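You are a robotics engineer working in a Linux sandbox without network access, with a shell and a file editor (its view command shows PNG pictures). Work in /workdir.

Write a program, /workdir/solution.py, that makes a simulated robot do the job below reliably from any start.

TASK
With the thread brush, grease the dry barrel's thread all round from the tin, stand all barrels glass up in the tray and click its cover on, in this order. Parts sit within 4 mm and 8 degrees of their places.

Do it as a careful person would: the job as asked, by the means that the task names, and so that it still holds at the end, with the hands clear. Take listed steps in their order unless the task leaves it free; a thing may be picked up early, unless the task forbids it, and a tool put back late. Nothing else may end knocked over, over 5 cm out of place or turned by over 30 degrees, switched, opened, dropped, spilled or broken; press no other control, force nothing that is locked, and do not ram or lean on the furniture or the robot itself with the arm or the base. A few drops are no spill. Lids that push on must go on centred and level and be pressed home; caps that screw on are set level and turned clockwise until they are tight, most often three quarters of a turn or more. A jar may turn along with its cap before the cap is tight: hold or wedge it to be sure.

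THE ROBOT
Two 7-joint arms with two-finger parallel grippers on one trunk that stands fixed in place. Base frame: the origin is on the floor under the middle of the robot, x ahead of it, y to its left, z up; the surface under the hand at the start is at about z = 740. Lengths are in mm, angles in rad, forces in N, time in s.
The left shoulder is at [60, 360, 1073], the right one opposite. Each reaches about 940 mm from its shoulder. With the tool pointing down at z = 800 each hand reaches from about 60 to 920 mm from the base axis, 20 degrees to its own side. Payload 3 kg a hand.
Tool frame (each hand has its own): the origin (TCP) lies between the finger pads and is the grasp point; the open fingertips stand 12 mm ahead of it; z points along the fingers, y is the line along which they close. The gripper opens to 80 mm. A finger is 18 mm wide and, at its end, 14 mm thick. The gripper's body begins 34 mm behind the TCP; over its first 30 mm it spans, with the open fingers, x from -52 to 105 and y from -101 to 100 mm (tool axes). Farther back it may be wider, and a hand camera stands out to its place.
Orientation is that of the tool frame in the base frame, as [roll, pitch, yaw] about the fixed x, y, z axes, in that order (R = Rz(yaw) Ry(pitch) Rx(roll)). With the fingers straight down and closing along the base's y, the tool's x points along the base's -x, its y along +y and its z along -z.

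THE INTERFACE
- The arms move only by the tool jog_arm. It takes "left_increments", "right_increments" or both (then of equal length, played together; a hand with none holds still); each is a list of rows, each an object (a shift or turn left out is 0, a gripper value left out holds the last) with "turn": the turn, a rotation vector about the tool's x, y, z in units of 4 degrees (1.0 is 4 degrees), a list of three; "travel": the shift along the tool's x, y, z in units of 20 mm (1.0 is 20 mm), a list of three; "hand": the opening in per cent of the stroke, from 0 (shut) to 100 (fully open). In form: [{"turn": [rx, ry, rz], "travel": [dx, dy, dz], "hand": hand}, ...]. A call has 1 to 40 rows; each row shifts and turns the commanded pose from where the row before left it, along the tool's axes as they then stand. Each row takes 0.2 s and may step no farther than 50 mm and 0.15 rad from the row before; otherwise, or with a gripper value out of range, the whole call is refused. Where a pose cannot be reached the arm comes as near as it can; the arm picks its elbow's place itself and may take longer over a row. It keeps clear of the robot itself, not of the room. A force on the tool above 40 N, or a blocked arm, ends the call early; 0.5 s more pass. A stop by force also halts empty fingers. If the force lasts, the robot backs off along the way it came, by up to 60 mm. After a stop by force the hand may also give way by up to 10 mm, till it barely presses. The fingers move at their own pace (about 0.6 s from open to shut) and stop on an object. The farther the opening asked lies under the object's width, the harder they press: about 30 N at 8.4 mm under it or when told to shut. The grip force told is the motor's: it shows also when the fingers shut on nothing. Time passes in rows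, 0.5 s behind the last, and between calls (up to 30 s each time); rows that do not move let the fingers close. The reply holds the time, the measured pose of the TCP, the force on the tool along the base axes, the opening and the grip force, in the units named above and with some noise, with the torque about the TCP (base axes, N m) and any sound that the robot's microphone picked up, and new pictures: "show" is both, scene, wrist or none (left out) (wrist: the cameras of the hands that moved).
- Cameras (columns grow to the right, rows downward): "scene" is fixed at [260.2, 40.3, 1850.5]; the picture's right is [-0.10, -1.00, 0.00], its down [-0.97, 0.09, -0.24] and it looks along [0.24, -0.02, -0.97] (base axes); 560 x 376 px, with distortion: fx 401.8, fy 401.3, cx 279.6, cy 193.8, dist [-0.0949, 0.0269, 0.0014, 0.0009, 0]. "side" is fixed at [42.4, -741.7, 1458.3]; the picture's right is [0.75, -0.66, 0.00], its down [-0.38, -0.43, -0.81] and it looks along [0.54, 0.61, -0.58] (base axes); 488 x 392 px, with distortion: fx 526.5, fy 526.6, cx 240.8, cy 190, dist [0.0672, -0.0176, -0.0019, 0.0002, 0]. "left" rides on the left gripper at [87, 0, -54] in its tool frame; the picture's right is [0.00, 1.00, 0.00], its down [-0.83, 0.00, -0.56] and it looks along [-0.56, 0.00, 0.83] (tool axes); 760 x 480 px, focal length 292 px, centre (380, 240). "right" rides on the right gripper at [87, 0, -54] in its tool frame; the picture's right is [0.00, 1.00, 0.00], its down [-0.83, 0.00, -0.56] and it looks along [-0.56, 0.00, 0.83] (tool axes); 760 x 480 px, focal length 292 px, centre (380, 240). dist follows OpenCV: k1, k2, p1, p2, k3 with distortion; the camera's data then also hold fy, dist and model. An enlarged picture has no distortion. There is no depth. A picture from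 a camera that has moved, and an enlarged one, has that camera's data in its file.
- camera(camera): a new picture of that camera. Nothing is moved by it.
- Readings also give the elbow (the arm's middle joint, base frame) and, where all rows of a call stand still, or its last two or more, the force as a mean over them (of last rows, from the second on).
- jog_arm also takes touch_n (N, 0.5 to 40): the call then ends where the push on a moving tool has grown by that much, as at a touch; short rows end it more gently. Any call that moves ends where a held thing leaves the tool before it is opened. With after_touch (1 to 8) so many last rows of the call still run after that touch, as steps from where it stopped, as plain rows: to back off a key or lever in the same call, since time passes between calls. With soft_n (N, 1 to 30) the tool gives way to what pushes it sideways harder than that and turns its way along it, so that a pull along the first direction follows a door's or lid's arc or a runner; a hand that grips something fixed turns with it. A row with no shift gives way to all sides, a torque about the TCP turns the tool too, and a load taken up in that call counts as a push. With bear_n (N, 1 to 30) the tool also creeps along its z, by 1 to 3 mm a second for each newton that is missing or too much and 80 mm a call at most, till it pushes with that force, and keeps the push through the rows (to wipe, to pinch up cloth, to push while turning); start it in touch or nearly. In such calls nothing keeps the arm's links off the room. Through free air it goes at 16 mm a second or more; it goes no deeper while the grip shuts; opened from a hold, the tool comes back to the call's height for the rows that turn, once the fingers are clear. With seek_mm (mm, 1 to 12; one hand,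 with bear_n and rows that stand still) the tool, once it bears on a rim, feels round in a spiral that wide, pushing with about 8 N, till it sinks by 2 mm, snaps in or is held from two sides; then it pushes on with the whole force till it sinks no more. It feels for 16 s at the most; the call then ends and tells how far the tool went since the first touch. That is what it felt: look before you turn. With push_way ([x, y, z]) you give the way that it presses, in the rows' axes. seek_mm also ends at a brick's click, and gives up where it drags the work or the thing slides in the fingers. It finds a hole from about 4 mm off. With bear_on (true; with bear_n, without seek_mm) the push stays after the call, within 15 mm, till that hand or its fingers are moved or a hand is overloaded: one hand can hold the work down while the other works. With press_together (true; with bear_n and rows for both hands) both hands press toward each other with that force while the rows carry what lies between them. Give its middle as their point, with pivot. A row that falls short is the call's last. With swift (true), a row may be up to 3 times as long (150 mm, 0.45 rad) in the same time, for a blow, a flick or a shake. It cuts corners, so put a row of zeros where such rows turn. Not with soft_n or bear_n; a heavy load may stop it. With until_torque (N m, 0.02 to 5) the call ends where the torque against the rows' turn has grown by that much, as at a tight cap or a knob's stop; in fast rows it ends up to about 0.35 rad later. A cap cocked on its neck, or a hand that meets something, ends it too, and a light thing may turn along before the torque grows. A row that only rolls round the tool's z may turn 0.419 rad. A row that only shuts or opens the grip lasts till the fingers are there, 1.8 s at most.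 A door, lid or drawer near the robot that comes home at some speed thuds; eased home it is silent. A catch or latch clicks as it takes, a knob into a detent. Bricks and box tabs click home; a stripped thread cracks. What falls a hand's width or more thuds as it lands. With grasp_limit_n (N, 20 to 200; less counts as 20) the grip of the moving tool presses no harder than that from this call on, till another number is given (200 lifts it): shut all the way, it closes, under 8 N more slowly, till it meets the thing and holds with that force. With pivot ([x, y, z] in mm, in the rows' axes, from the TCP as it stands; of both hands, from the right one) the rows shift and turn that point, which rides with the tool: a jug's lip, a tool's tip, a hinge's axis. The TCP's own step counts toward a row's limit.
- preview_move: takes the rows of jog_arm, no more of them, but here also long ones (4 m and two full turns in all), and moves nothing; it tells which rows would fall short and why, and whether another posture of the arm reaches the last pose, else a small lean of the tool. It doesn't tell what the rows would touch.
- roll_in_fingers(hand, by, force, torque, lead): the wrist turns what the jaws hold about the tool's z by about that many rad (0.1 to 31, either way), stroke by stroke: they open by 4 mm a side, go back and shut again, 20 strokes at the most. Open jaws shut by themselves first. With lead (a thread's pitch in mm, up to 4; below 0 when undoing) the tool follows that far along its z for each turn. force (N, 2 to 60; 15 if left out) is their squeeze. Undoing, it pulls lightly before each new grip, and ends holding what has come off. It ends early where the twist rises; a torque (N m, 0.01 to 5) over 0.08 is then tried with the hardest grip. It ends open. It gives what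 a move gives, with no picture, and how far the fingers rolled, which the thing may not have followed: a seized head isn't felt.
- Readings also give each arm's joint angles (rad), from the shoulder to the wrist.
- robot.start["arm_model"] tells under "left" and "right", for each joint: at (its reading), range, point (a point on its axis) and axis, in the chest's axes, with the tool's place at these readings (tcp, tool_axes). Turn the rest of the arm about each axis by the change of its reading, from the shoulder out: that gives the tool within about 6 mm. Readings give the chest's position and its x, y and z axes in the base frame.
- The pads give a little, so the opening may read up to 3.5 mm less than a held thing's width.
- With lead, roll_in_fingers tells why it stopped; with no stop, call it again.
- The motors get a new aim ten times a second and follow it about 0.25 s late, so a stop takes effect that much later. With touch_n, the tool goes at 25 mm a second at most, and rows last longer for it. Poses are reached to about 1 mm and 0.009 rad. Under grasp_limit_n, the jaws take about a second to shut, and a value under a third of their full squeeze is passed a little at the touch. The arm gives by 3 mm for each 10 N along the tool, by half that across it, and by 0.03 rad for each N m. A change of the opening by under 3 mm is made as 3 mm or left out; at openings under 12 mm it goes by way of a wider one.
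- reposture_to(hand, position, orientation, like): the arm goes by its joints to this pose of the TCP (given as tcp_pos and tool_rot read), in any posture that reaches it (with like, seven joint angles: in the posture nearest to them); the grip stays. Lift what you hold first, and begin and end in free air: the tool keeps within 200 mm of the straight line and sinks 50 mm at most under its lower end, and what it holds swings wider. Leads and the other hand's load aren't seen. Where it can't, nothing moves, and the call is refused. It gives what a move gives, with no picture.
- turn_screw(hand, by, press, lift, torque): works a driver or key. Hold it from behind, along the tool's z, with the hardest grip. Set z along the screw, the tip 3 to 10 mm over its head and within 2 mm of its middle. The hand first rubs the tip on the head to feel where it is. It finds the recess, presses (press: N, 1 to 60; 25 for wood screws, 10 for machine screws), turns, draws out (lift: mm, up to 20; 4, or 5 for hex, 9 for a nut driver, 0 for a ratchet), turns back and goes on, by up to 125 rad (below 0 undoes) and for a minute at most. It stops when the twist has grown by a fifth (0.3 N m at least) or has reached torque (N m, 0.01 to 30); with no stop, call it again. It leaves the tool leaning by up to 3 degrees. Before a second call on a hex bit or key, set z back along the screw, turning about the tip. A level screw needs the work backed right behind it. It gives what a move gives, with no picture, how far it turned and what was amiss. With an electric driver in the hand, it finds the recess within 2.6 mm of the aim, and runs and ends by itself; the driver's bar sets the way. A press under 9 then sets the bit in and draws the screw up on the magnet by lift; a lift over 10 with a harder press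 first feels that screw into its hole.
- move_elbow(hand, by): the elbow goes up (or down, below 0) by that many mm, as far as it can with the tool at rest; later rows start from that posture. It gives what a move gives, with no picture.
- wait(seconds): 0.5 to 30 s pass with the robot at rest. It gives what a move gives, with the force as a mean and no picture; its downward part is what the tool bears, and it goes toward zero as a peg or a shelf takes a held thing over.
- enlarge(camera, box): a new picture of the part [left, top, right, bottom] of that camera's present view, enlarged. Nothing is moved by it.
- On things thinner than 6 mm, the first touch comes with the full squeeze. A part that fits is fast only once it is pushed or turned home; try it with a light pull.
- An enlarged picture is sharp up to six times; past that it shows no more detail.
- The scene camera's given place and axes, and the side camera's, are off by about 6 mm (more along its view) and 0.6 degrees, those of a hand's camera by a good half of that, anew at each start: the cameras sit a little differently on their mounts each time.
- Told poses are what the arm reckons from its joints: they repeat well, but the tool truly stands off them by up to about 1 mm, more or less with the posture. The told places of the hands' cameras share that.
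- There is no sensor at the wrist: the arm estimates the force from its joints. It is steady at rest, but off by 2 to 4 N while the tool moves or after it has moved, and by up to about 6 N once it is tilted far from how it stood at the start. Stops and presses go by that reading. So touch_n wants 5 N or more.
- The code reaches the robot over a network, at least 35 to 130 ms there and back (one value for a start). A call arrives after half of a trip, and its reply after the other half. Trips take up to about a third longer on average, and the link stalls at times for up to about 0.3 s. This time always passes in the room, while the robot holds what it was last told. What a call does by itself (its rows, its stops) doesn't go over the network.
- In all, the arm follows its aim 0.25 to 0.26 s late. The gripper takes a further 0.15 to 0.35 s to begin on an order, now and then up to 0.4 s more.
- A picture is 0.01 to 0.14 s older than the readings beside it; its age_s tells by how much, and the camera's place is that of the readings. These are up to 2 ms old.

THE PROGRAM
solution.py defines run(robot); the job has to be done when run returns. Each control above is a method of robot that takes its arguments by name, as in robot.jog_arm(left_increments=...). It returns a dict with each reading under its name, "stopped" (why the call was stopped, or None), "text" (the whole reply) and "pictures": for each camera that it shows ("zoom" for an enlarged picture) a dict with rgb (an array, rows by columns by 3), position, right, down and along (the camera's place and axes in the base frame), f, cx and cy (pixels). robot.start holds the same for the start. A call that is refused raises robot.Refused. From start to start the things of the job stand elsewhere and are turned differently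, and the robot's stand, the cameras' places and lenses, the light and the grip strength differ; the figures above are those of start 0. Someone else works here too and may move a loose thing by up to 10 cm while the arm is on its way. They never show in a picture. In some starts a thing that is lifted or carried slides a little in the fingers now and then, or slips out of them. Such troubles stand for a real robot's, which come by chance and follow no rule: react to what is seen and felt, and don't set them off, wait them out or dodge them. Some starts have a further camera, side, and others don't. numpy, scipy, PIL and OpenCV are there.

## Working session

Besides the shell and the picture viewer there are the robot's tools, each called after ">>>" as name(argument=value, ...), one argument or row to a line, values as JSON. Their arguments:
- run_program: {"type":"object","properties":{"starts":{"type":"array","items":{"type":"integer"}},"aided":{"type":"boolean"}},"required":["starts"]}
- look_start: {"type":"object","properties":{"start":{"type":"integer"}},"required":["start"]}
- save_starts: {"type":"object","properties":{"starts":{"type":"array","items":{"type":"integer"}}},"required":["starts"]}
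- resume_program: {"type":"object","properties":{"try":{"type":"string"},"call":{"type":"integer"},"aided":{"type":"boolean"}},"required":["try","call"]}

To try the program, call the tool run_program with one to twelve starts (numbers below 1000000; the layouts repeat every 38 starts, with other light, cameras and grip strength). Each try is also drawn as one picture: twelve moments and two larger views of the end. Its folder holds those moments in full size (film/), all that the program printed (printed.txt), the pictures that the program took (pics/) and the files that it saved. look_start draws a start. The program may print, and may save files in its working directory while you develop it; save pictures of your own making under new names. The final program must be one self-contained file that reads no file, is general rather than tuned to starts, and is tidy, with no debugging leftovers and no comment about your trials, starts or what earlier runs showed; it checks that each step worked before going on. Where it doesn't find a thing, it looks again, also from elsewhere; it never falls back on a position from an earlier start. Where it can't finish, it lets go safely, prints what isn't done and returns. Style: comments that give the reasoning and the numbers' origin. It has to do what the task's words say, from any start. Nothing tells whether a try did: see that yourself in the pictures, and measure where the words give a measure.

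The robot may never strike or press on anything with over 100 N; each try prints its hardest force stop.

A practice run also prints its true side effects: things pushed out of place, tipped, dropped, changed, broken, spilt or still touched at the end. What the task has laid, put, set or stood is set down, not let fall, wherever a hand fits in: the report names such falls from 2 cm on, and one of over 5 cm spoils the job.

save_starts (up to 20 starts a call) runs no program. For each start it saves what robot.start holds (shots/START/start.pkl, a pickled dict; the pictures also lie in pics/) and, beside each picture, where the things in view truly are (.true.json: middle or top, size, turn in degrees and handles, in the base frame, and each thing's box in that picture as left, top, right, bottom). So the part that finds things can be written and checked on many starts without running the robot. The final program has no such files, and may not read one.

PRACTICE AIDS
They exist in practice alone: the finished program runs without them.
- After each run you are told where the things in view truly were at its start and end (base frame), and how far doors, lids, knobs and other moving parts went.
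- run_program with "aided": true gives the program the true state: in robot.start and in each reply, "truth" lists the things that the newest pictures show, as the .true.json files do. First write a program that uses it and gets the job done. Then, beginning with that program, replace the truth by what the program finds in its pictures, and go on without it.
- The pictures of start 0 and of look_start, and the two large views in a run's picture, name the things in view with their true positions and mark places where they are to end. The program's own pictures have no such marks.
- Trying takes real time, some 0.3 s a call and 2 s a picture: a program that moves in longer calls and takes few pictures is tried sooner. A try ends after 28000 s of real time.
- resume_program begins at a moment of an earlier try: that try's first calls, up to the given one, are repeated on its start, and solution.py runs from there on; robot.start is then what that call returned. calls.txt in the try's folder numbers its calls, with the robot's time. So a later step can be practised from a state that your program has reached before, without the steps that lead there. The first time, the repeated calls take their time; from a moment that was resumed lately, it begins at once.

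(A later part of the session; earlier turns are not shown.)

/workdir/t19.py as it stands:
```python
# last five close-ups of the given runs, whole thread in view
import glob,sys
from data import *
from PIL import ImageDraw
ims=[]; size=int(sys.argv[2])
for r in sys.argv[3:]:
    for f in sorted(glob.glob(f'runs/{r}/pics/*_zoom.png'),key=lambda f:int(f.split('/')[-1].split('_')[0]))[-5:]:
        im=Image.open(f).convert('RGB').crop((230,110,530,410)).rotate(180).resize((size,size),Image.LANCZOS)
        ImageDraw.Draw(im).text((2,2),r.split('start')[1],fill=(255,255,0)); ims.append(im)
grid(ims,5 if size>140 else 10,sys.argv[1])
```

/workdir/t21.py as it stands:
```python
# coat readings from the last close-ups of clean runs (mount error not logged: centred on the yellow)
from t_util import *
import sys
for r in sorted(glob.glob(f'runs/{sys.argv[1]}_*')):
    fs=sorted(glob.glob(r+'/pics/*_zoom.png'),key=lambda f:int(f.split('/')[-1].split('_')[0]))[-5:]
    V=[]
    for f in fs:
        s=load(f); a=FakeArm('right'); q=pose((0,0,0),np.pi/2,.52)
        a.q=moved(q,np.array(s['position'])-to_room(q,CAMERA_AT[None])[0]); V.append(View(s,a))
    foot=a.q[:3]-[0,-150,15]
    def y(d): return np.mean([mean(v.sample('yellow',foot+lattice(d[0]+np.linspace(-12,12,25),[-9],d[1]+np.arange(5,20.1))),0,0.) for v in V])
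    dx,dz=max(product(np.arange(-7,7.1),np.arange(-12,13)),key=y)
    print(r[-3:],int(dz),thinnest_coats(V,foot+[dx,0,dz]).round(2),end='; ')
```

View /workdir/view/a.png

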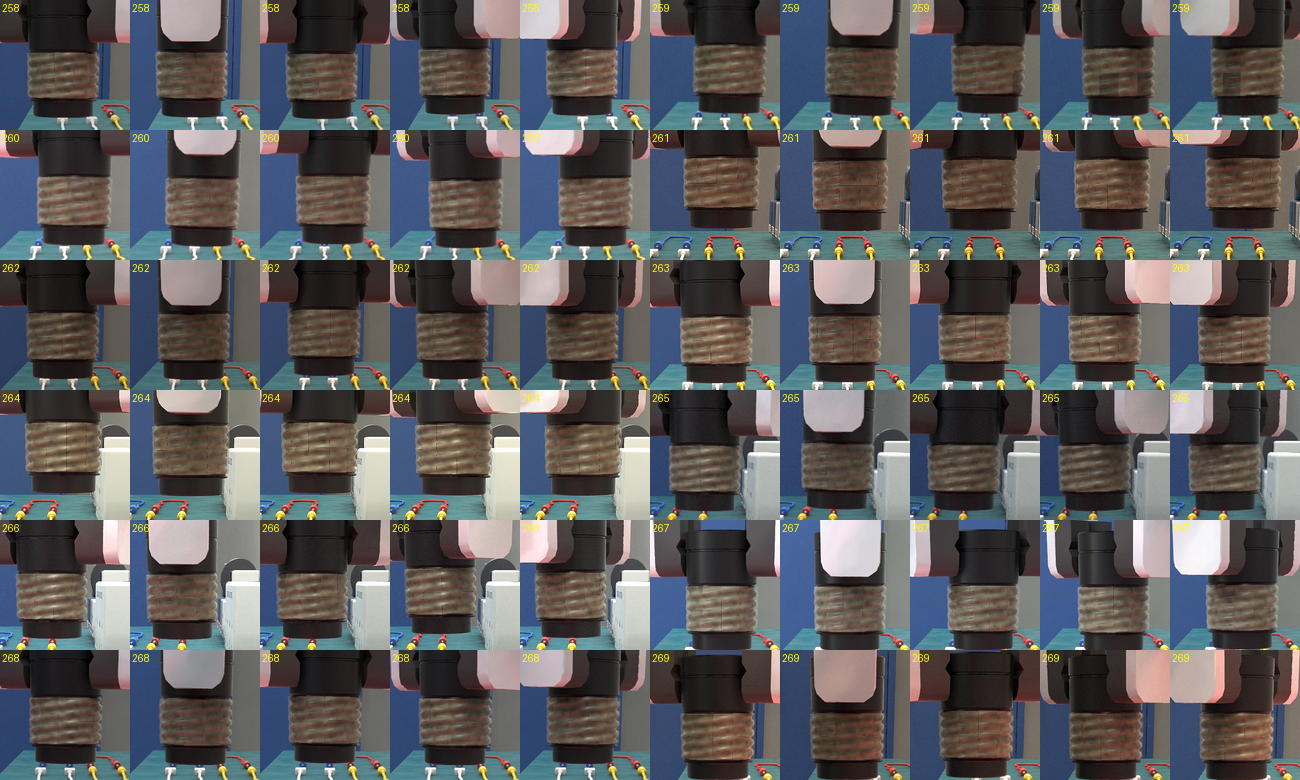

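View /workdir/view/b.png

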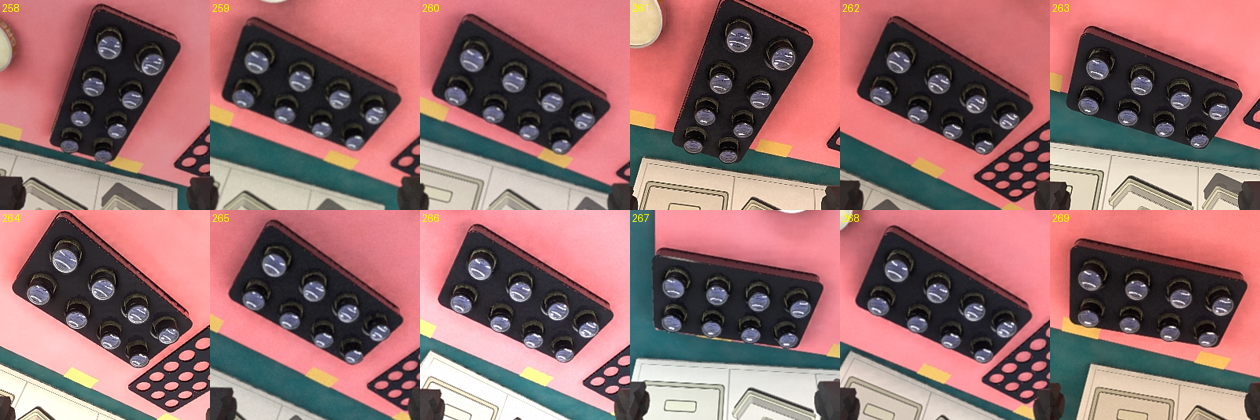

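View /workdir/view/c.png

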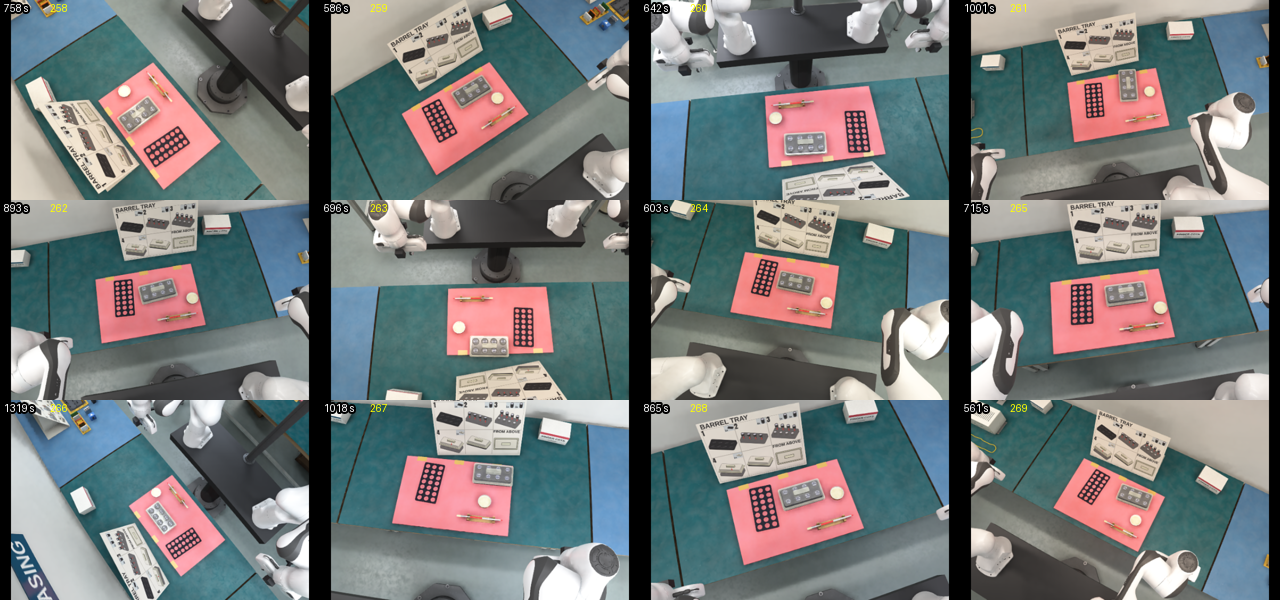

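```bash
cd /workdir && python3 t19.py view/a.png 270 097_start259 097_start263 097_start262
```

```text
(no output)
```

View /workdir/view/a.png

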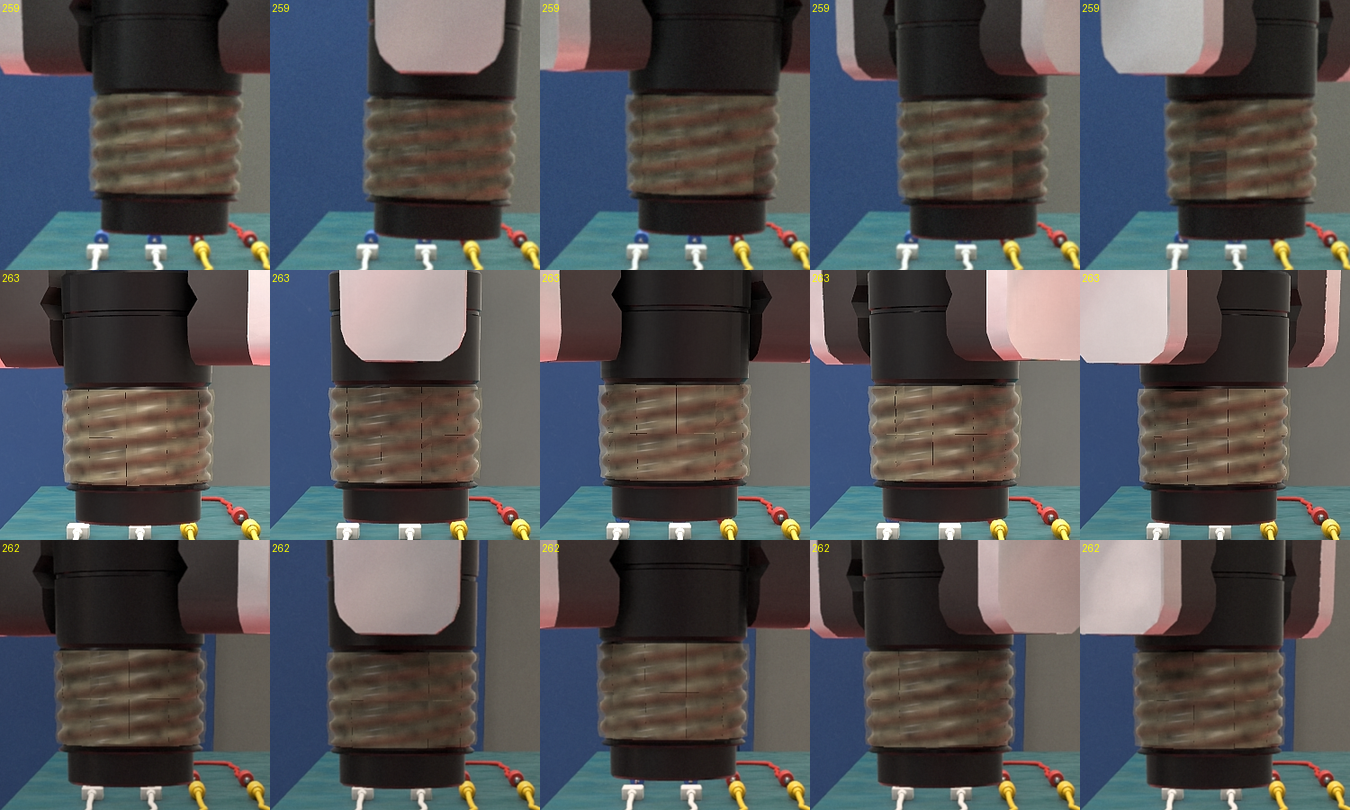

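```bash
cd /workdir && cmp solution.py runs/097_start258/solution.py && echo same
```

```text
same
```

>>> run_program(
  starts=[270,271,272,273,274,275,276,277,278,279,280,281],
)

```text
start 270: the program ran to its end; ended at 855 s after 418 calls; force stops 0; side effects: none; picture: runs/098_start270/film.png
truly, at the start (base frame, mm): thread brush middle [470.0, -245.0, 774.0], turned 90.0 degrees; dry barrel middle [447.0, -48.0, 770.0], turned 58.0 degrees; small blister tray middle [631.0, -184.0, 763.0], turned 65.0 degrees; finished barrel middle [442.0, 9.0, 770.0], turned 70.0 degrees; finished barrel middle [504.0, -95.0, 770.0], turned -116.0 degrees; finished barrel middle [718.0, 78.0, 770.0], turned -109.0 degrees; finished barrel middle [758.0, -233.0, 770.0], turned -131.0 degrees; finished barrel middle [589.0, 184.0, 752.0], turned -177.0 degrees; finished barrel middle [509.0, -22.0, 770.0], turned -67.0 degrees; finished barrel middle [663.0, 117.0, 770.0], turned 170.0 degrees; small clear cover middle [509.0, -467.0, 762.0], turned -8.0 degrees; grease tin middle [590.0, -347.0, 762.0], turned -93.0 degrees; lot hole plate middle [625.0, 15.0, 754.0], turned -94.0 degrees
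truly, at the end (base frame, mm): thread brush middle [470.0, -244.0, 774.0], turned 89.0 degrees; dry barrel middle [638.0, -114.0, 774.0], turned 66.0 degrees; small blister tray middle [630.0, -185.0, 763.0], turned 65.0 degrees; finished barrel middle [679.0, -133.0, 774.0], turned 1.0 degrees; finished barrel middle [660.0, -173.0, 774.0], turned -130.0 degrees; finished barrel middle [600.0, -197.0, 774.0], turned -124.0 degrees; finished barrel middle [622.0, -256.0, 774.0], turned -121.0 degrees; finished barrel middle [581.0, -237.0, 774.0], turned 109.0 degrees; finished barrel middle [641.0, -214.0, 774.0], turned -90.0 degrees; finished barrel middle [619.0, -153.0, 774.0], turned 126.0 degrees; small clear cover middle [630.0, -185.0, 790.0], turned 65.0 degrees; grease tin middle [590.0, -346.0, 762.0], turned -93.0 degrees
Starting over from a fresh look: the brush has turned in the fingers
The job is done.

start 271: the program ran to its end; ended at 989 s after 482 calls; force stops 0; side effects: none; picture: runs/098_start271/film.png
truly, at the start (base frame, mm): thread brush middle [570.0, -45.0, 774.0], turned 90.0 degrees; dry barrel middle [586.0, 93.0, 770.0], turned -168.0 degrees; small blister tray middle [735.0, 59.0, 763.0], turned 30.0 degrees; finished barrel middle [816.0, 309.0, 770.0], turned -120.0 degrees; finished barrel middle [547.0, 280.0, 770.0], turned 54.0 degrees; finished barrel middle [545.0, 192.0, 770.0], turned 39.0 degrees; finished barrel middle [891.0, 194.0, 752.0], turned -90.0 degrees; finished barrel middle [582.0, 142.0, 770.0], turned 40.0 degrees; finished barrel middle [710.0, 304.0, 770.0], turned -87.0 degrees; finished barrel middle [800.0, -118.0, 770.0], turned -75.0 degrees; small clear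 cover middle [855.0, -300.0, 762.0], turned -7.0 degrees; grease tin middle [664.0, -86.0, 762.0], turned -111.0 degrees; lot hole plate middle [725.0, 215.0, 754.0], turned -94.0 degrees
truly, at the end (base frame, mm): thread brush middle [570.0, -42.0, 773.0], turned 90.0 degrees; finished barrel middle [782.0, 112.0, 774.0], turned 134.0 degrees; small blister tray middle [735.0, 59.0, 763.0], turned 30.0 degrees; finished barrel middle [704.0, 68.0, 774.0], turned -104.0 degrees; finished barrel middle [805.0, 73.0, 774.0], turned -83.0 degrees; finished barrel middle [665.0, 44.0, 774.0], turned 92.0 degrees; finished barrel middle [727.0, 28.0, 774.0], turned 19.0 degrees; finished barrel middle [744.0, 90.0, 774.0], turned -67.0 degrees; finished barrel middle [689.0, 6.0, 774.0], turned -70.0 degrees; dry barrel middle [766.0, 51.0, 774.0], turned -131.0 degrees; small clear cover middle [735.0, 59.0, 790.0], turned 30.0 degrees
Starting over from a fresh look: the thread is not greased all round
Starting over from a fresh look: the left hand has lost its hold
The job is done.

start 272: the program ran to its end; ended at 924 s after 457 calls; force stops 0; side effects: none; picture: runs/098_start272/film.png
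truly, at the start (base frame, mm): thread brush middle [570.0, -95.0, 774.0], turned 90.0 degrees; dry barrel middle [625.0, -56.0, 770.0], turned 154.0 degrees; small blister tray middle [757.0, -60.0, 763.0], turned -88.0 degrees; finished barrel middle [626.0, 63.0, 770.0], turned -4.0 degrees; finished barrel middle [810.0, 76.0, 770.0], turned -6.0 degrees; finished barrel middle [546.0, 95.0, 770.0], turned 56.0 degrees; finished barrel middle [840.0, -20.0, 770.0], turned -175.0 degrees; finished barrel middle [670.0, -76.0, 770.0], turned 102.0 degrees; finished barrel middle [635.0, -2.0, 770.0], turned 154.0 degrees; finished barrel middle [785.0, 278.0, 770.0], turned -161.0 degrees; small clear cover middle [669.0, -478.0, 762.0], turned -69.0 degrees; lot hole plate middle [725.0, 165.0, 754.0], turned -94.0 degrees; grease tin middle [632.0, -156.0, 762.0], turned -106.0 degrees
truly, at the end (base frame, mm): thread brush middle [571.0, -95.0, 774.0], turned 90.0 degrees; finished barrel middle [783.0, -129.0, 774.0], turned 137.0 degrees; small blister tray middle [758.0, -61.0, 763.0], turned -88.0 degrees; finished barrel middle [782.0, -83.0, 774.0], turned -23.0 degrees; finished barrel middle [737.0, -85.0, 774.0], turned 4.0 degrees; finished barrel middle [779.0, 7.0, 774.0], turned -5.0 degrees; finished barrel middle [738.0, -130.0, 774.0], turned 144.0 degrees; finished barrel middle [780.0, -39.0, 774.0], turned 139.0 degrees; finished barrel middle [735.0, -40.0, 774.0], turned 168.0 degrees; dry barrel middle [734.0, 6.0, 774.0], turned 151.0 degrees; small clear cover middle [758.0, -61.0, 790.0], turned 92.0 degrees
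Starting over from a fresh look: a barrel is not where it was
Starting over from a fresh look: the left arm did not get there (stopped in row 9 (left hand): the held thing left the tool; the commanded pose is now the measured one)
Starting over from a fresh look: the left arm did not get there (stopped in row 8 (left hand): the held thing left the tool; the commanded pose is now the measured one)
Starting over from a fresh look: the fingers did not get all the way down
The job is done.

start 273: the program ran to its end; ended at 632 s after 321 calls; force stops 0; side effects: none; picture: runs/098_start273/film.png
truly, at the start (base frame, mm): thread brush middle [470.0, -145.0, 774.0], turned 90.0 degrees; dry barrel middle [673.0, 225.0, 770.0], turned -99.0 degrees; small blister tray middle [647.0, -102.0, 763.0], turned -94.0 degrees; finished barrel middle [688.0, 31.0, 770.0], turned -7.0 degrees; finished barrel middle [737.0, -64.0, 770.0], turned 127.0 degrees; finished barrel middle [558.0, -81.0, 770.0], turned 2.0 degrees; finished barrel middle [505.0, 197.0, 770.0], turned -107.0 degrees; finished barrel middle [536.0, -29.0, 770.0], turned 105.0 degrees; finished barrel middle [489.0, 24.0, 770.0], turned 4.0 degrees; finished barrel middle [564.0, 236.0, 770.0], turned -157.0 degrees; small clear cover middle [539.0, -446.0, 762.0], turned 144.0 degrees; grease tin middle [539.0, -235.0, 762.0], turned -77.0 degrees; lot hole plate middle [595.0, 127.0, 754.0], turned -95.0 degrees; tray leaflet middle [891.0, -68.0, 873.0], turned -91.0 degrees
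truly, at the end (base frame, mm): thread brush middle [470.0, -144.0, 774.0], turned 90.0 degrees; finished barrel middle [665.0, -170.0, 774.0], turned 35.0 degrees; small blister tray middle [647.0, -102.0, 763.0], turned -94.0 degrees; finished barrel middle [623.0, -124.0, 774.0], turned 3.0 degrees; finished barrel middle [620.0, -168.0, 774.0], turned 151.0 degrees; finished barrel middle [629.0, -34.0, 774.0], turned -158.0 degrees; finished barrel middle [667.0, -127.0, 774.0], turned 90.0 degrees; finished barrel middle [670.0, -81.0, 774.0], turned -14.0 degrees; finished barrel middle [625.0, -78.0, 774.0], turned 165.0 degrees; dry barrel middle [673.0, -36.0, 774.0], turned -125.0 degrees; small clear cover middle [647.0, -102.0, 790.0], turned -94.0 degrees; grease tin middle [539.0, -235.0, 762.0], turned -77.0 degrees
Starting over from a fresh look: a barrel is not where it was
The job is done.

start 274: the program ran to its end; ended at 617 s after 311 calls; force stops 0; side effects: none; picture: runs/098_start274/film.png
truly, at the start (base frame, mm): thread brush middle [470.0, -45.0, 774.0], turned 90.0 degrees; dry barrel middle [662.0, 128.0, 770.0], turned -121.0 degrees; small blister tray middle [658.0, -4.0, 763.0], turned 84.0 degrees; finished barrel middle [516.0, -6.0, 770.0], turned 148.0 degrees; finished barrel middle [563.0, 101.0, 770.0], turned -108.0 degrees; finished barrel middle [651.0, 276.0, 770.0], turned 105.0 degrees; finished barrel middle [571.0, 305.0, 770.0], turned 146.0 degrees; finished barrel middle [466.0, 144.0, 770.0], turned 90.0 degrees; finished barrel middle [647.0, 324.0, 770.0], turned -147.0 degrees; finished barrel middle [463.0, 208.0, 770.0], turned -128.0 degrees; small clear cover middle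 [647.0, -329.0, 762.0], turned -172.0 degrees; grease tin middle [547.0, -72.0, 762.0], turned -95.0 degrees; lot hole plate middle [625.0, 215.0, 754.0], turned -94.0 degrees
truly, at the end (base frame, mm): thread brush middle [471.0, -44.0, 774.0], turned 90.0 degrees; finished barrel middle [643.0, 67.0, 774.0], turned -148.0 degrees; small blister tray middle [658.0, -3.0, 763.0], turned 84.0 degrees; finished barrel middle [674.0, -72.0, 774.0], turned 123.0 degrees; finished barrel middle [638.0, 23.0, 774.0], turned -154.0 degrees; finished barrel middle [630.0, -68.0, 774.0], turned 91.0 degrees; finished barrel middle [634.0, -23.0, 774.0], turned 133.0 degrees; finished barrel middle [688.0, 63.0, 774.0], turned 73.0 degrees; finished barrel middle [679.0, -28.0, 774.0], turned -154.0 degrees; dry barrel middle [683.0, 17.0, 774.0], turned -107.0 degrees; small clear cover middle [658.0, -3.0, 790.0], turned -96.0 degrees; lot hole plate middle [625.0, 215.0, 754.0], turned -94.0 degrees
The job is done.

start 275: the program ran to its end; ended at 641 s after 327 calls; force stops 0; side effects: none; picture: runs/098_start275/film.png
truly, at the start (base frame, mm): thread brush middle [520.0, -195.0, 774.0], turned 90.0 degrees; dry barrel middle [743.0, -354.0, 758.0], turned 139.0 degrees; small blister tray middle [690.0, -145.0, 763.0], turned -90.0 degrees; finished barrel middle [594.0, -57.0, 770.0], turned 41.0 degrees; finished barrel middle [653.0, -14.0, 770.0], turned -170.0 degrees; finished barrel middle [766.0, 176.0, 770.0], turned -46.0 degrees; finished barrel middle [617.0, 177.0, 770.0], turned -106.0 degrees; finished barrel middle [500.0, 142.0, 770.0], turned -135.0 degrees; finished barrel middle [501.0, 88.0, 770.0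], turned 144.0 degrees; finished barrel middle [749.0, -282.0, 770.0], turned 29.0 degrees; small clear cover middle [635.0, -489.0, 762.0], turned 151.0 degrees; grease tin middle [587.0, -275.0, 762.0], turned -81.0 degrees; lot hole plate middle [675.0, 65.0, 754.0], turned -94.0 degrees
truly, at the end (base frame, mm): thread brush middle [521.0, -191.0, 773.0], turned 91.0 degrees; finished barrel middle [714.0, -213.0, 774.0], turned -123.0 degrees; small blister tray middle [691.0, -146.0, 763.0], turned -90.0 degrees; finished barrel middle [668.0, -79.0, 774.0], turned 21.0 degrees; finished barrel middle [669.0, -123.0, 774.0], turned 167.0 degrees; finished barrel middle [670.0, -213.0, 774.0], turned -32.0 degrees; finished barrel middle [714.0, -168.0, 774.0], turned -160.0 degrees; finished barrel middle [714.0, -123.0, 774.0], turned 125.0 degrees; finished barrel middle [669.0, -169.0, 774.0], turned 18.0 degrees; dry barrel middle [714.0, -78.0, 774.0], turned 174.0 degrees; small clear cover middle [691.0, -146.0, 790.0], turned -90.0 degrees; grease tin middle [587.0, -275.0, 762.0], turned -81.0 degrees
The job is done.

start 276: the program ran to its end; ended at 647 s after 333 calls; force stops 0; side effects: none; picture: runs/098_start276/film.png
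truly, at the start (base frame, mm): thread brush middle [520.0, -95.0, 774.0], turned 90.0 degrees; dry barrel middle [592.0, -30.0, 770.0], turned 131.0 degrees; small blister tray middle [695.0, -20.0, 763.0], turned -90.0 degrees; finished barrel middle [497.0, 124.0, 770.0], turned 22.0 degrees; finished barrel middle [802.0, 97.0, 770.0], turned 122.0 degrees; finished barrel middle [772.0, -156.0, 770.0], turned -119.0 degrees; finished barrel middle [779.0, 40.0, 770.0], turned 85.0 degrees; finished barrel middle [476.0, 68.0, 770.0], turned 104.0 degrees; finished barrel middle [784.0, -103.0, 770.0], turned 46.0 degrees; finished barrel middle [678.0, -176.0, 770.0], turned 166.0 degrees; small clear cover middle [664.0, -353.0, 762.0], turned -162.0 degrees; grease tin middle [592.0, -190.0, 762.0], turned -84.0 degrees; lot hole plate middle [675.0, 165.0, 754.0], turned -94.0 degrees
truly, at the end (base frame, mm): thread brush middle [521.0, -94.0, 774.0], turned 90.0 degrees; finished barrel middle [720.0, -87.0, 774.0], turned 180.0 degrees; small blister tray middle [697.0, -19.0, 763.0], turned -90.0 degrees; finished barrel middle [721.0, 49.0, 774.0], turned 6.0 degrees; finished barrel middle [675.0, -86.0, 774.0], turned 105.0 degrees; finished barrel middle [674.0, 3.0, 774.0], turned -134.0 degrees; finished barrel middle [674.0, 47.0, 774.0], turned 115.0 degrees; finished barrel middle [721.0, -42.0, 774.0], turned 84.0 degrees; finished barrel middle [675.0, -42.0, 774.0], turned 62.0 degrees; dry barrel middle [720.0, 3.0, 774.0], turned 138.0 degrees; small clear cover middle [697.0, -19.0, 790.0], turned -90.0 degrees; grease tin middle [592.0, -190.0, 762.0], turned -84.0 degrees
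Starting over from a fresh look: a barrel is not where it was
The job is done.

start 277: the program ran to its end; ended at 656 s after 330 calls; force stops 0; side effects: none; picture: runs/098_start277/film.png
truly, at the start (base frame, mm): thread brush middle [470.0, -95.0, 774.0], turned 90.0 degrees; dry barrel middle [565.0, 52.0, 770.0], turned -100.0 degrees; small blister tray middle [630.0, -56.0, 763.0], turned 176.0 degrees; finished barrel middle [643.0, 271.0, 770.0], turned -79.0 degrees; finished barrel middle [568.0, 261.0, 770.0], turned -127.0 degrees; finished barrel middle [457.0, 58.0, 770.0], turned -104.0 degrees; finished barrel middle [689.0, 46.0, 770.0], turned 130.0 degrees; finished barrel middle [448.0, 151.0, 770.0], turned 39.0 degrees; finished barrel middle [735.0, 255.0, 770.0], turned 166.0 degrees; finished barrel middle [699.0, -163.0, 770.0], turned 61.0 degrees; small clear cover middle [769.0, -366.0, 762.0], turned 99.0 degrees; grease tin middle [605.0, -193.0, 762.0], turned -93.0 degrees; lot hole plate middle [625.0, 165.0, 754.0], turned -94.0 degrees
truly, at the end (base frame, mm): thread brush middle [471.0, -95.0, 774.0], turned 90.0 degrees; finished barrel middle [563.0, -75.0, 774.0], turned 157.0 degrees; small blister tray middle [631.0, -57.0, 763.0], turned 176.0 degrees; finished barrel middle [609.0, -32.0, 774.0], turned -76.0 degrees; finished barrel middle [653.0, -80.0, 774.0], turned -130.0 degrees; finished barrel middle [656.0, -36.0, 774.0], turned -152.0 degrees; finished barrel middle [608.0, -78.0, 774.0], turned 107.0 degrees; finished barrel middle [697.0, -84.0, 774.0], turned 10.0 degrees; finished barrel middle [565.0, -31.0, 774.0], turned 40.0 degrees; dry barrel middle [700.0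, -39.0, 774.0], turned -99.0 degrees; small clear cover middle [631.0, -57.0, 790.0], turned -4.0 degrees; grease tin middle [605.0, -193.0, 762.0], turned -93.0 degrees
Starting over from a fresh look: a barrel is not where it was
The job is done.

start 278: the program ran to its end; ended at 637 s after 332 calls; force stops 0; side effects: none; picture: runs/098_start278/film.png
truly, at the start (base frame, mm): thread brush middle [420.0, -145.0, 774.0], turned 90.0 degrees; dry barrel middle [687.0, 26.0, 770.0], turned 25.0 degrees; small blister tray middle [568.0, -136.0, 763.0], turned -174.0 degrees; finished barrel middle [423.0, 207.0, 770.0], turned -117.0 degrees; finished barrel middle [526.0, -22.0, 770.0], turned 140.0 degrees; finished barrel middle [654.0, 220.0, 770.0], turned -104.0 degrees; finished barrel middle [394.0, 115.0, 770.0], turned -119.0 degrees; finished barrel middle [628.0, -22.0, 770.0], turned 144.0 degrees; finished barrel middle [412.0, 63.0, 770.0], turned 47.0 degrees; finished barrel middle [401.0, 13.0, 770.0], turned 92.0 degrees; small clear cover middle [690.0, -416.0, 762.0], turned 31.0 degrees; lot hole plate middle [575.0, 115.0, 754.0], turned -94.0 degrees; grease tin middle [517.0, -245.0, 762.0], turned -89.0 degrees; tray leaflet middle [846.0, -25.0, 873.0], turned -89.0 degrees
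truly, at the end (base frame, mm): thread brush middle [421.0, -144.0, 774.0], turned 90.0 degrees; finished barrel middle [503.0, -165.0, 774.0], turned -96.0 degrees; small blister tray middle [568.0, -135.0, 763.0], turned -174.0 degrees; finished barrel middle [594.0, -154.0, 774.0], turned -154.0 degrees; finished barrel middle [549.0, -160.0, 774.0], turned 170.0 degrees; finished barrel middle [638.0, -149.0, 774.0], turned -139.0 degrees; finished barrel middle [499.0, -120.0, 774.0], turned -177.0 degrees; finished barrel middle [588.0, -110.0, 774.0], turned 0.0 degrees; finished barrel middle [544.0, -115.0, 774.0], turned 54.0 degrees; dry barrel middle [633.0, -106.0, 774.0], turned -10.0 degrees; small clear cover middle [568.0, -135.0, 790.0], turned 6.0 degrees; grease tin middle [517.0, -244.0, 762.0], turned -89.0 degrees
Starting over from a fresh look: the right hand has lost its hold
The job is done.

start 279: the program ran to its end; ended at 1087 s after 477 calls; force stops 0; side effects: none; picture: runs/098_start279/film.png
truly, at the start (base frame, mm): thread brush middle [420.0, -145.0, 774.0], turned 90.0 degrees; dry barrel middle [365.0, -140.0, 770.0], turned 4.0 degrees; small blister tray middle [560.0, -86.0, 763.0], turned -92.0 degrees; finished barrel middle [608.0, 188.0, 770.0], turned 62.0 degrees; finished barrel middle [675.0, -164.0, 770.0], turned 110.0 degrees; finished barrel middle [398.0, 206.0, 770.0], turned -63.0 degrees; finished barrel middle [474.0, -12.0, 770.0], turned 47.0 degrees; finished barrel middle [401.0, 27.0, 770.0], turned -86.0 degrees; finished barrel middle [430.0, 89.0, 770.0], turned 67.0 degrees; finished barrel middle [639.0, -222.0, 770.0], turned 178.0 degrees; small clear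 cover middle [563.0, -421.0, 762.0], turned 177.0 degrees; grease tin middle [482.0, -250.0, 762.0], turned -91.0 degrees; lot hole plate middle [544.0, 91.0, 754.0], turned -95.0 degrees; tray leaflet middle [857.0, -26.0, 873.0], turned -86.0 degrees
truly, at the end (base frame, mm): thread brush middle [420.0, -143.0, 774.0], turned 90.0 degrees; dry barrel middle [501.0, 129.0, 768.0], turned -87.0 degrees; small blister tray middle [560.0, -86.0, 763.0], turned -92.0 degrees; finished barrel middle [608.0, 188.0, 770.0], turned 62.0 degrees; finished barrel middle [675.0, -164.0, 770.0], turned 110.0 degrees; finished barrel middle [398.0, 206.0, 770.0], turned -63.0 degrees; finished barrel middle [474.0, -12.0, 770.0], turned 47.0 degrees; finished barrel middle [401.0, 27.0, 770.0], turned -86.0 degrees; finished barrel middle [430.0, 89.0, 770.0], turned 67.0 degrees; finished barrel middle [639.0, -222.0, 770.0], turned 178.0 degrees; small clear cover middle [563.0, -421.0, 762.0], turned 177.0 degrees; grease tin middle [482.0, -250.0, 762.0], turned -91.0 degrees
Starting over from a fresh look: the left arm did not get there (stopped in row 8 (left hand): the held thing left the tool; the commanded pose is now the measured one)
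Starting over from a fresh look: the left arm did not get there (stopped in row 11 (left hand): the held thing left the tool; the commanded pose is now the measured one)
Starting over from a fresh look: 1 of the barrels not seen on the bench or in a pocket
Starting over from a fresh look: 1 of the barrels not seen on the bench or in a pocket
Starting over from a fresh look: 1 of the barrels not seen on the bench or in a pocket
Starting over from a fresh look: 1 of the barrels not seen on the bench or in a pocket
Starting over from a fresh look: 1 of the barrels not seen on the bench or in a pocket
Starting over from a fresh look: 1 of the barrels not seen on the bench or in a pocket
Starting over from a fresh look: 1 of the barrels not seen on the bench or in a pocket
Starting over from a fresh look: 1 of the barrels not seen on the bench or in a pocket
Starting over from a fresh look: 1 of the barrels not seen on the bench or in a pocket
Starting over from a fresh look: 1 of the barrels not seen on the bench or in a pocket
Starting over from a fresh look: 1 of the barrels not seen on the bench or in a pocket
Starting over from a fresh look: 1 of the barrels not seen on the bench or in a pocket
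Starting over from a fresh look: 1 of the barrels not seen on the bench or in a pocket
Starting over from a fresh look: 1 of the barrels not seen on the bench or in a pocket
Not done: standing all barrels in the tray, clicking the cover on

start 280: the program ran to its end; ended at 719 s after 373 calls; force stops 0; side effects: none; picture: runs/098_start280/film.png
truly, at the start (base frame, mm): thread brush middle [570.0, -45.0, 774.0], turned 90.0 degrees; dry barrel middle [783.0, 4.0, 770.0], turned -127.0 degrees; small blister tray middle [765.0, -156.0, 763.0], turned 72.0 degrees; finished barrel middle [684.0, 304.0, 770.0], turned 161.0 degrees; finished barrel middle [885.0, 187.0, 752.0], turned -88.0 degrees; finished barrel middle [770.0, 320.0, 770.0], turned 149.0 degrees; finished barrel middle [555.0, 112.0, 770.0], turned -171.0 degrees; finished barrel middle [727.0, 6.0, 770.0], turned -150.0 degrees; finished barrel middle [724.0, 109.0, 770.0], turned -35.0 degrees; finished barrel middle [804.0, 110.0, 770.0], turned -140.0 degrees; small clear cover middle [827.0, -385.0, 762.0], turned -167.0 degrees; lot hole plate middle [725.0, 215.0, 754.0], turned -94.0 degrees; grease tin middle [634.0, -117.0, 762.0], turned -93.0 degrees
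truly, at the end (base frame, mm): thread brush middle [570.0, -43.0, 774.0], turned 90.0 degrees; finished barrel middle [765.0, -81.0, 774.0], turned -147.0 degrees; small blister tray middle [766.0, -153.0, 763.0], turned 72.0 degrees; finished barrel middle [780.0, -181.0, 774.0], turned 54.0 degrees; finished barrel middle [722.0, -211.0, 774.0], turned 127.0 degrees; finished barrel middle [794.0, -140.0, 774.0], turned 163.0 degrees; finished barrel middle [737.0, -167.0, 774.0], turned -163.0 degrees; finished barrel middle [752.0, -126.0, 774.0], turned -44.0 degrees; finished barrel middle [767.0, -224.0, 774.0], turned 166.0 degrees; dry barrel middle [808.0, -94.0, 774.0], turned -177.0 degrees; small clear cover middle [766.0, -153.0, 790.0], turned -108.0 degrees
The job is done.

start 281: the program ran to its end; ended at 588 s after 312 calls; force stops 0; side effects: none; picture: runs/098_start281/film.png
truly, at the start (base frame, mm): thread brush middle [620.0, -95.0, 774.0], turned 90.0 degrees; dry barrel middle [711.0, 62.0, 770.0], turned 47.0 degrees; small blister tray middle [766.0, -50.0, 763.0], turned 18.0 degrees; finished barrel middle [559.0, -127.0, 770.0], turned -31.0 degrees; finished barrel middle [812.0, 72.0, 770.0], turned 42.0 degrees; finished barrel middle [901.0, 55.0, 770.0], turned 85.0 degrees; finished barrel middle [620.0, 186.0, 770.0], turned 120.0 degrees; finished barrel middle [775.0, 273.0, 770.0], turned 111.0 degrees; finished barrel middle [869.0, 274.0, 770.0], turned -131.0 degrees; finished barrel middle [718.0, 271.0, 770.0], turned -166.0 degrees; small clear cover middle [721.0, -438.0, 762.0], turned 54.0 degrees; grease tin middle [691.0, -184.0, 762.0], turned -94.0 degrees; lot hole plate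 middle [775.0, 165.0, 754.0], turned -94.0 degrees
truly, at the end (base frame, mm): thread brush middle [621.0, -93.0, 774.0], turned 90.0 degrees; finished barrel middle [822.0, -6.0, 774.0], turned 149.0 degrees; small blister tray middle [765.0, -50.0, 763.0], turned 18.0 degrees; finished barrel middle [836.0, -50.0, 774.0], turned -108.0 degrees; finished barrel middle [794.0, -65.0, 774.0], turned 70.0 degrees; finished barrel middle [709.0, -93.0, 774.0], turned 26.0 degrees; finished barrel middle [752.0, -78.0, 774.0], turned 107.0 degrees; finished barrel middle [695.0, -50.0, 774.0], turned -135.0 degrees; finished barrel middle [779.0, -21.0, 774.0], turned -127.0 degrees; dry barrel middle [736.0, -35.0, 774.0], turned 41.0 degrees; small clear cover middle [765.0, -50.0, 790.0], turned 18.0 degrees
The job is done.
```

```bash
cd /workdir && python3 t21.py 098; ls runs/098_start279 runs/098_start279/pics | head -80; cat runs/098_start279/printed.txt
```

```text
270 2 [0.92 0.86]; 271 0 [0.87 0.78]; 272 2 [0.88 0.84]; 273 2 [0.93 0.94]; 274 2 [0.91 0.91]; 275 6 [0.89 0.87]; 276 3 [0.83 0.81]; 277 -1 [0.92 0.91]; 278 -6 [0.88 0.84]; 279 2 [0.83 0.82]; 280 0 [0.96 0.9 ]; 281 -2 [0.92 0.93]; runs/098_start279:
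calls.txt
film
film.png
pics
printed.txt
solution.py

runs/098_start279/pics:
000_left.json
000_left.png
000_right.json
000_right.png
000_scene.json
000_scene.png
000_side.json
000_side.png
009_left.json
009_left.png
011_left.json
011_left.png
013_left.json
013_left.png
016_left.json
016_left.png
021_right.json
021_right.png
024_right.json
024_right.png
026_right.json
026_right.png
029_right.json
029_right.png
035_left.json
035_left.png
044_right.json
044_right.png
055_left.json
055_left.png
073_left.json
073_left.png
075_left.json
075_left.png
078_left.json
078_left.png
080_left.json
080_left.png
085_right.json
085_right.png
088_right.json
088_right.png
090_right.json
090_right.png
093_right.json
093_right.png
098_left.json
098_left.png
106_right.json
106_right.png
115_left.json
115_left.png
117_left.json
117_left.png
122_right.json
122_right.png
129_left.json
129_left.png
131_left.json
131_left.png
148_right.json
148_right.png
154_left.json
154_left.png
156_left.json
156_left.png
175_right.json
175_right.png
181_left.json
181_left.png
183_left.json
Starting over from a fresh look: the left arm did not get there (stopped in row 8 (left hand): the held thing left the tool; the commanded pose is now the measured one)
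Starting over from a fresh look: the left arm did not get there (stopped in row 11 (left hand): the held thing left the tool; the commanded pose is now the measured one)
Starting over from a fresh look: 1 of the barrels not seen on the bench or in a pocket
Starting over from a fresh look: 1 of the barrels not seen on the bench or in a pocket
Starting over from a fresh look: 1 of the barrels not seen on the bench or in a pocket
Starting over from a fresh look: 1 of the barrels not seen on the bench or in a pocket
Starting over from a fresh look: 1 of the barrels not seen on the bench or in a pocket
Starting over from a fresh look: 1 of the barrels not seen on the bench or in a pocket
Starting over from a fresh look: 1 of the barrels not seen on the bench or in a pocket
Starting over from a fresh look: 1 of the barrels not seen on the bench or in a pocket
Starting over from a fresh look: 1 of the barrels not seen on the bench or in a pocket
Starting over from a fresh look: 1 of the barrels not seen on the bench or in a pocket
Starting over from a fresh look: 1 of the barrels not seen on the bench or in a pocket
Starting over from a fresh look: 1 of the barrels not seen on the bench or in a pocket
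Starting over from a fresh look: 1 of the barrels not seen on the bench or in a pocket
Starting over from a fresh look: 1 of the barrels not seen on the bench or in a pocket
Not done: standing all barrels in the tray, clicking the cover on
```

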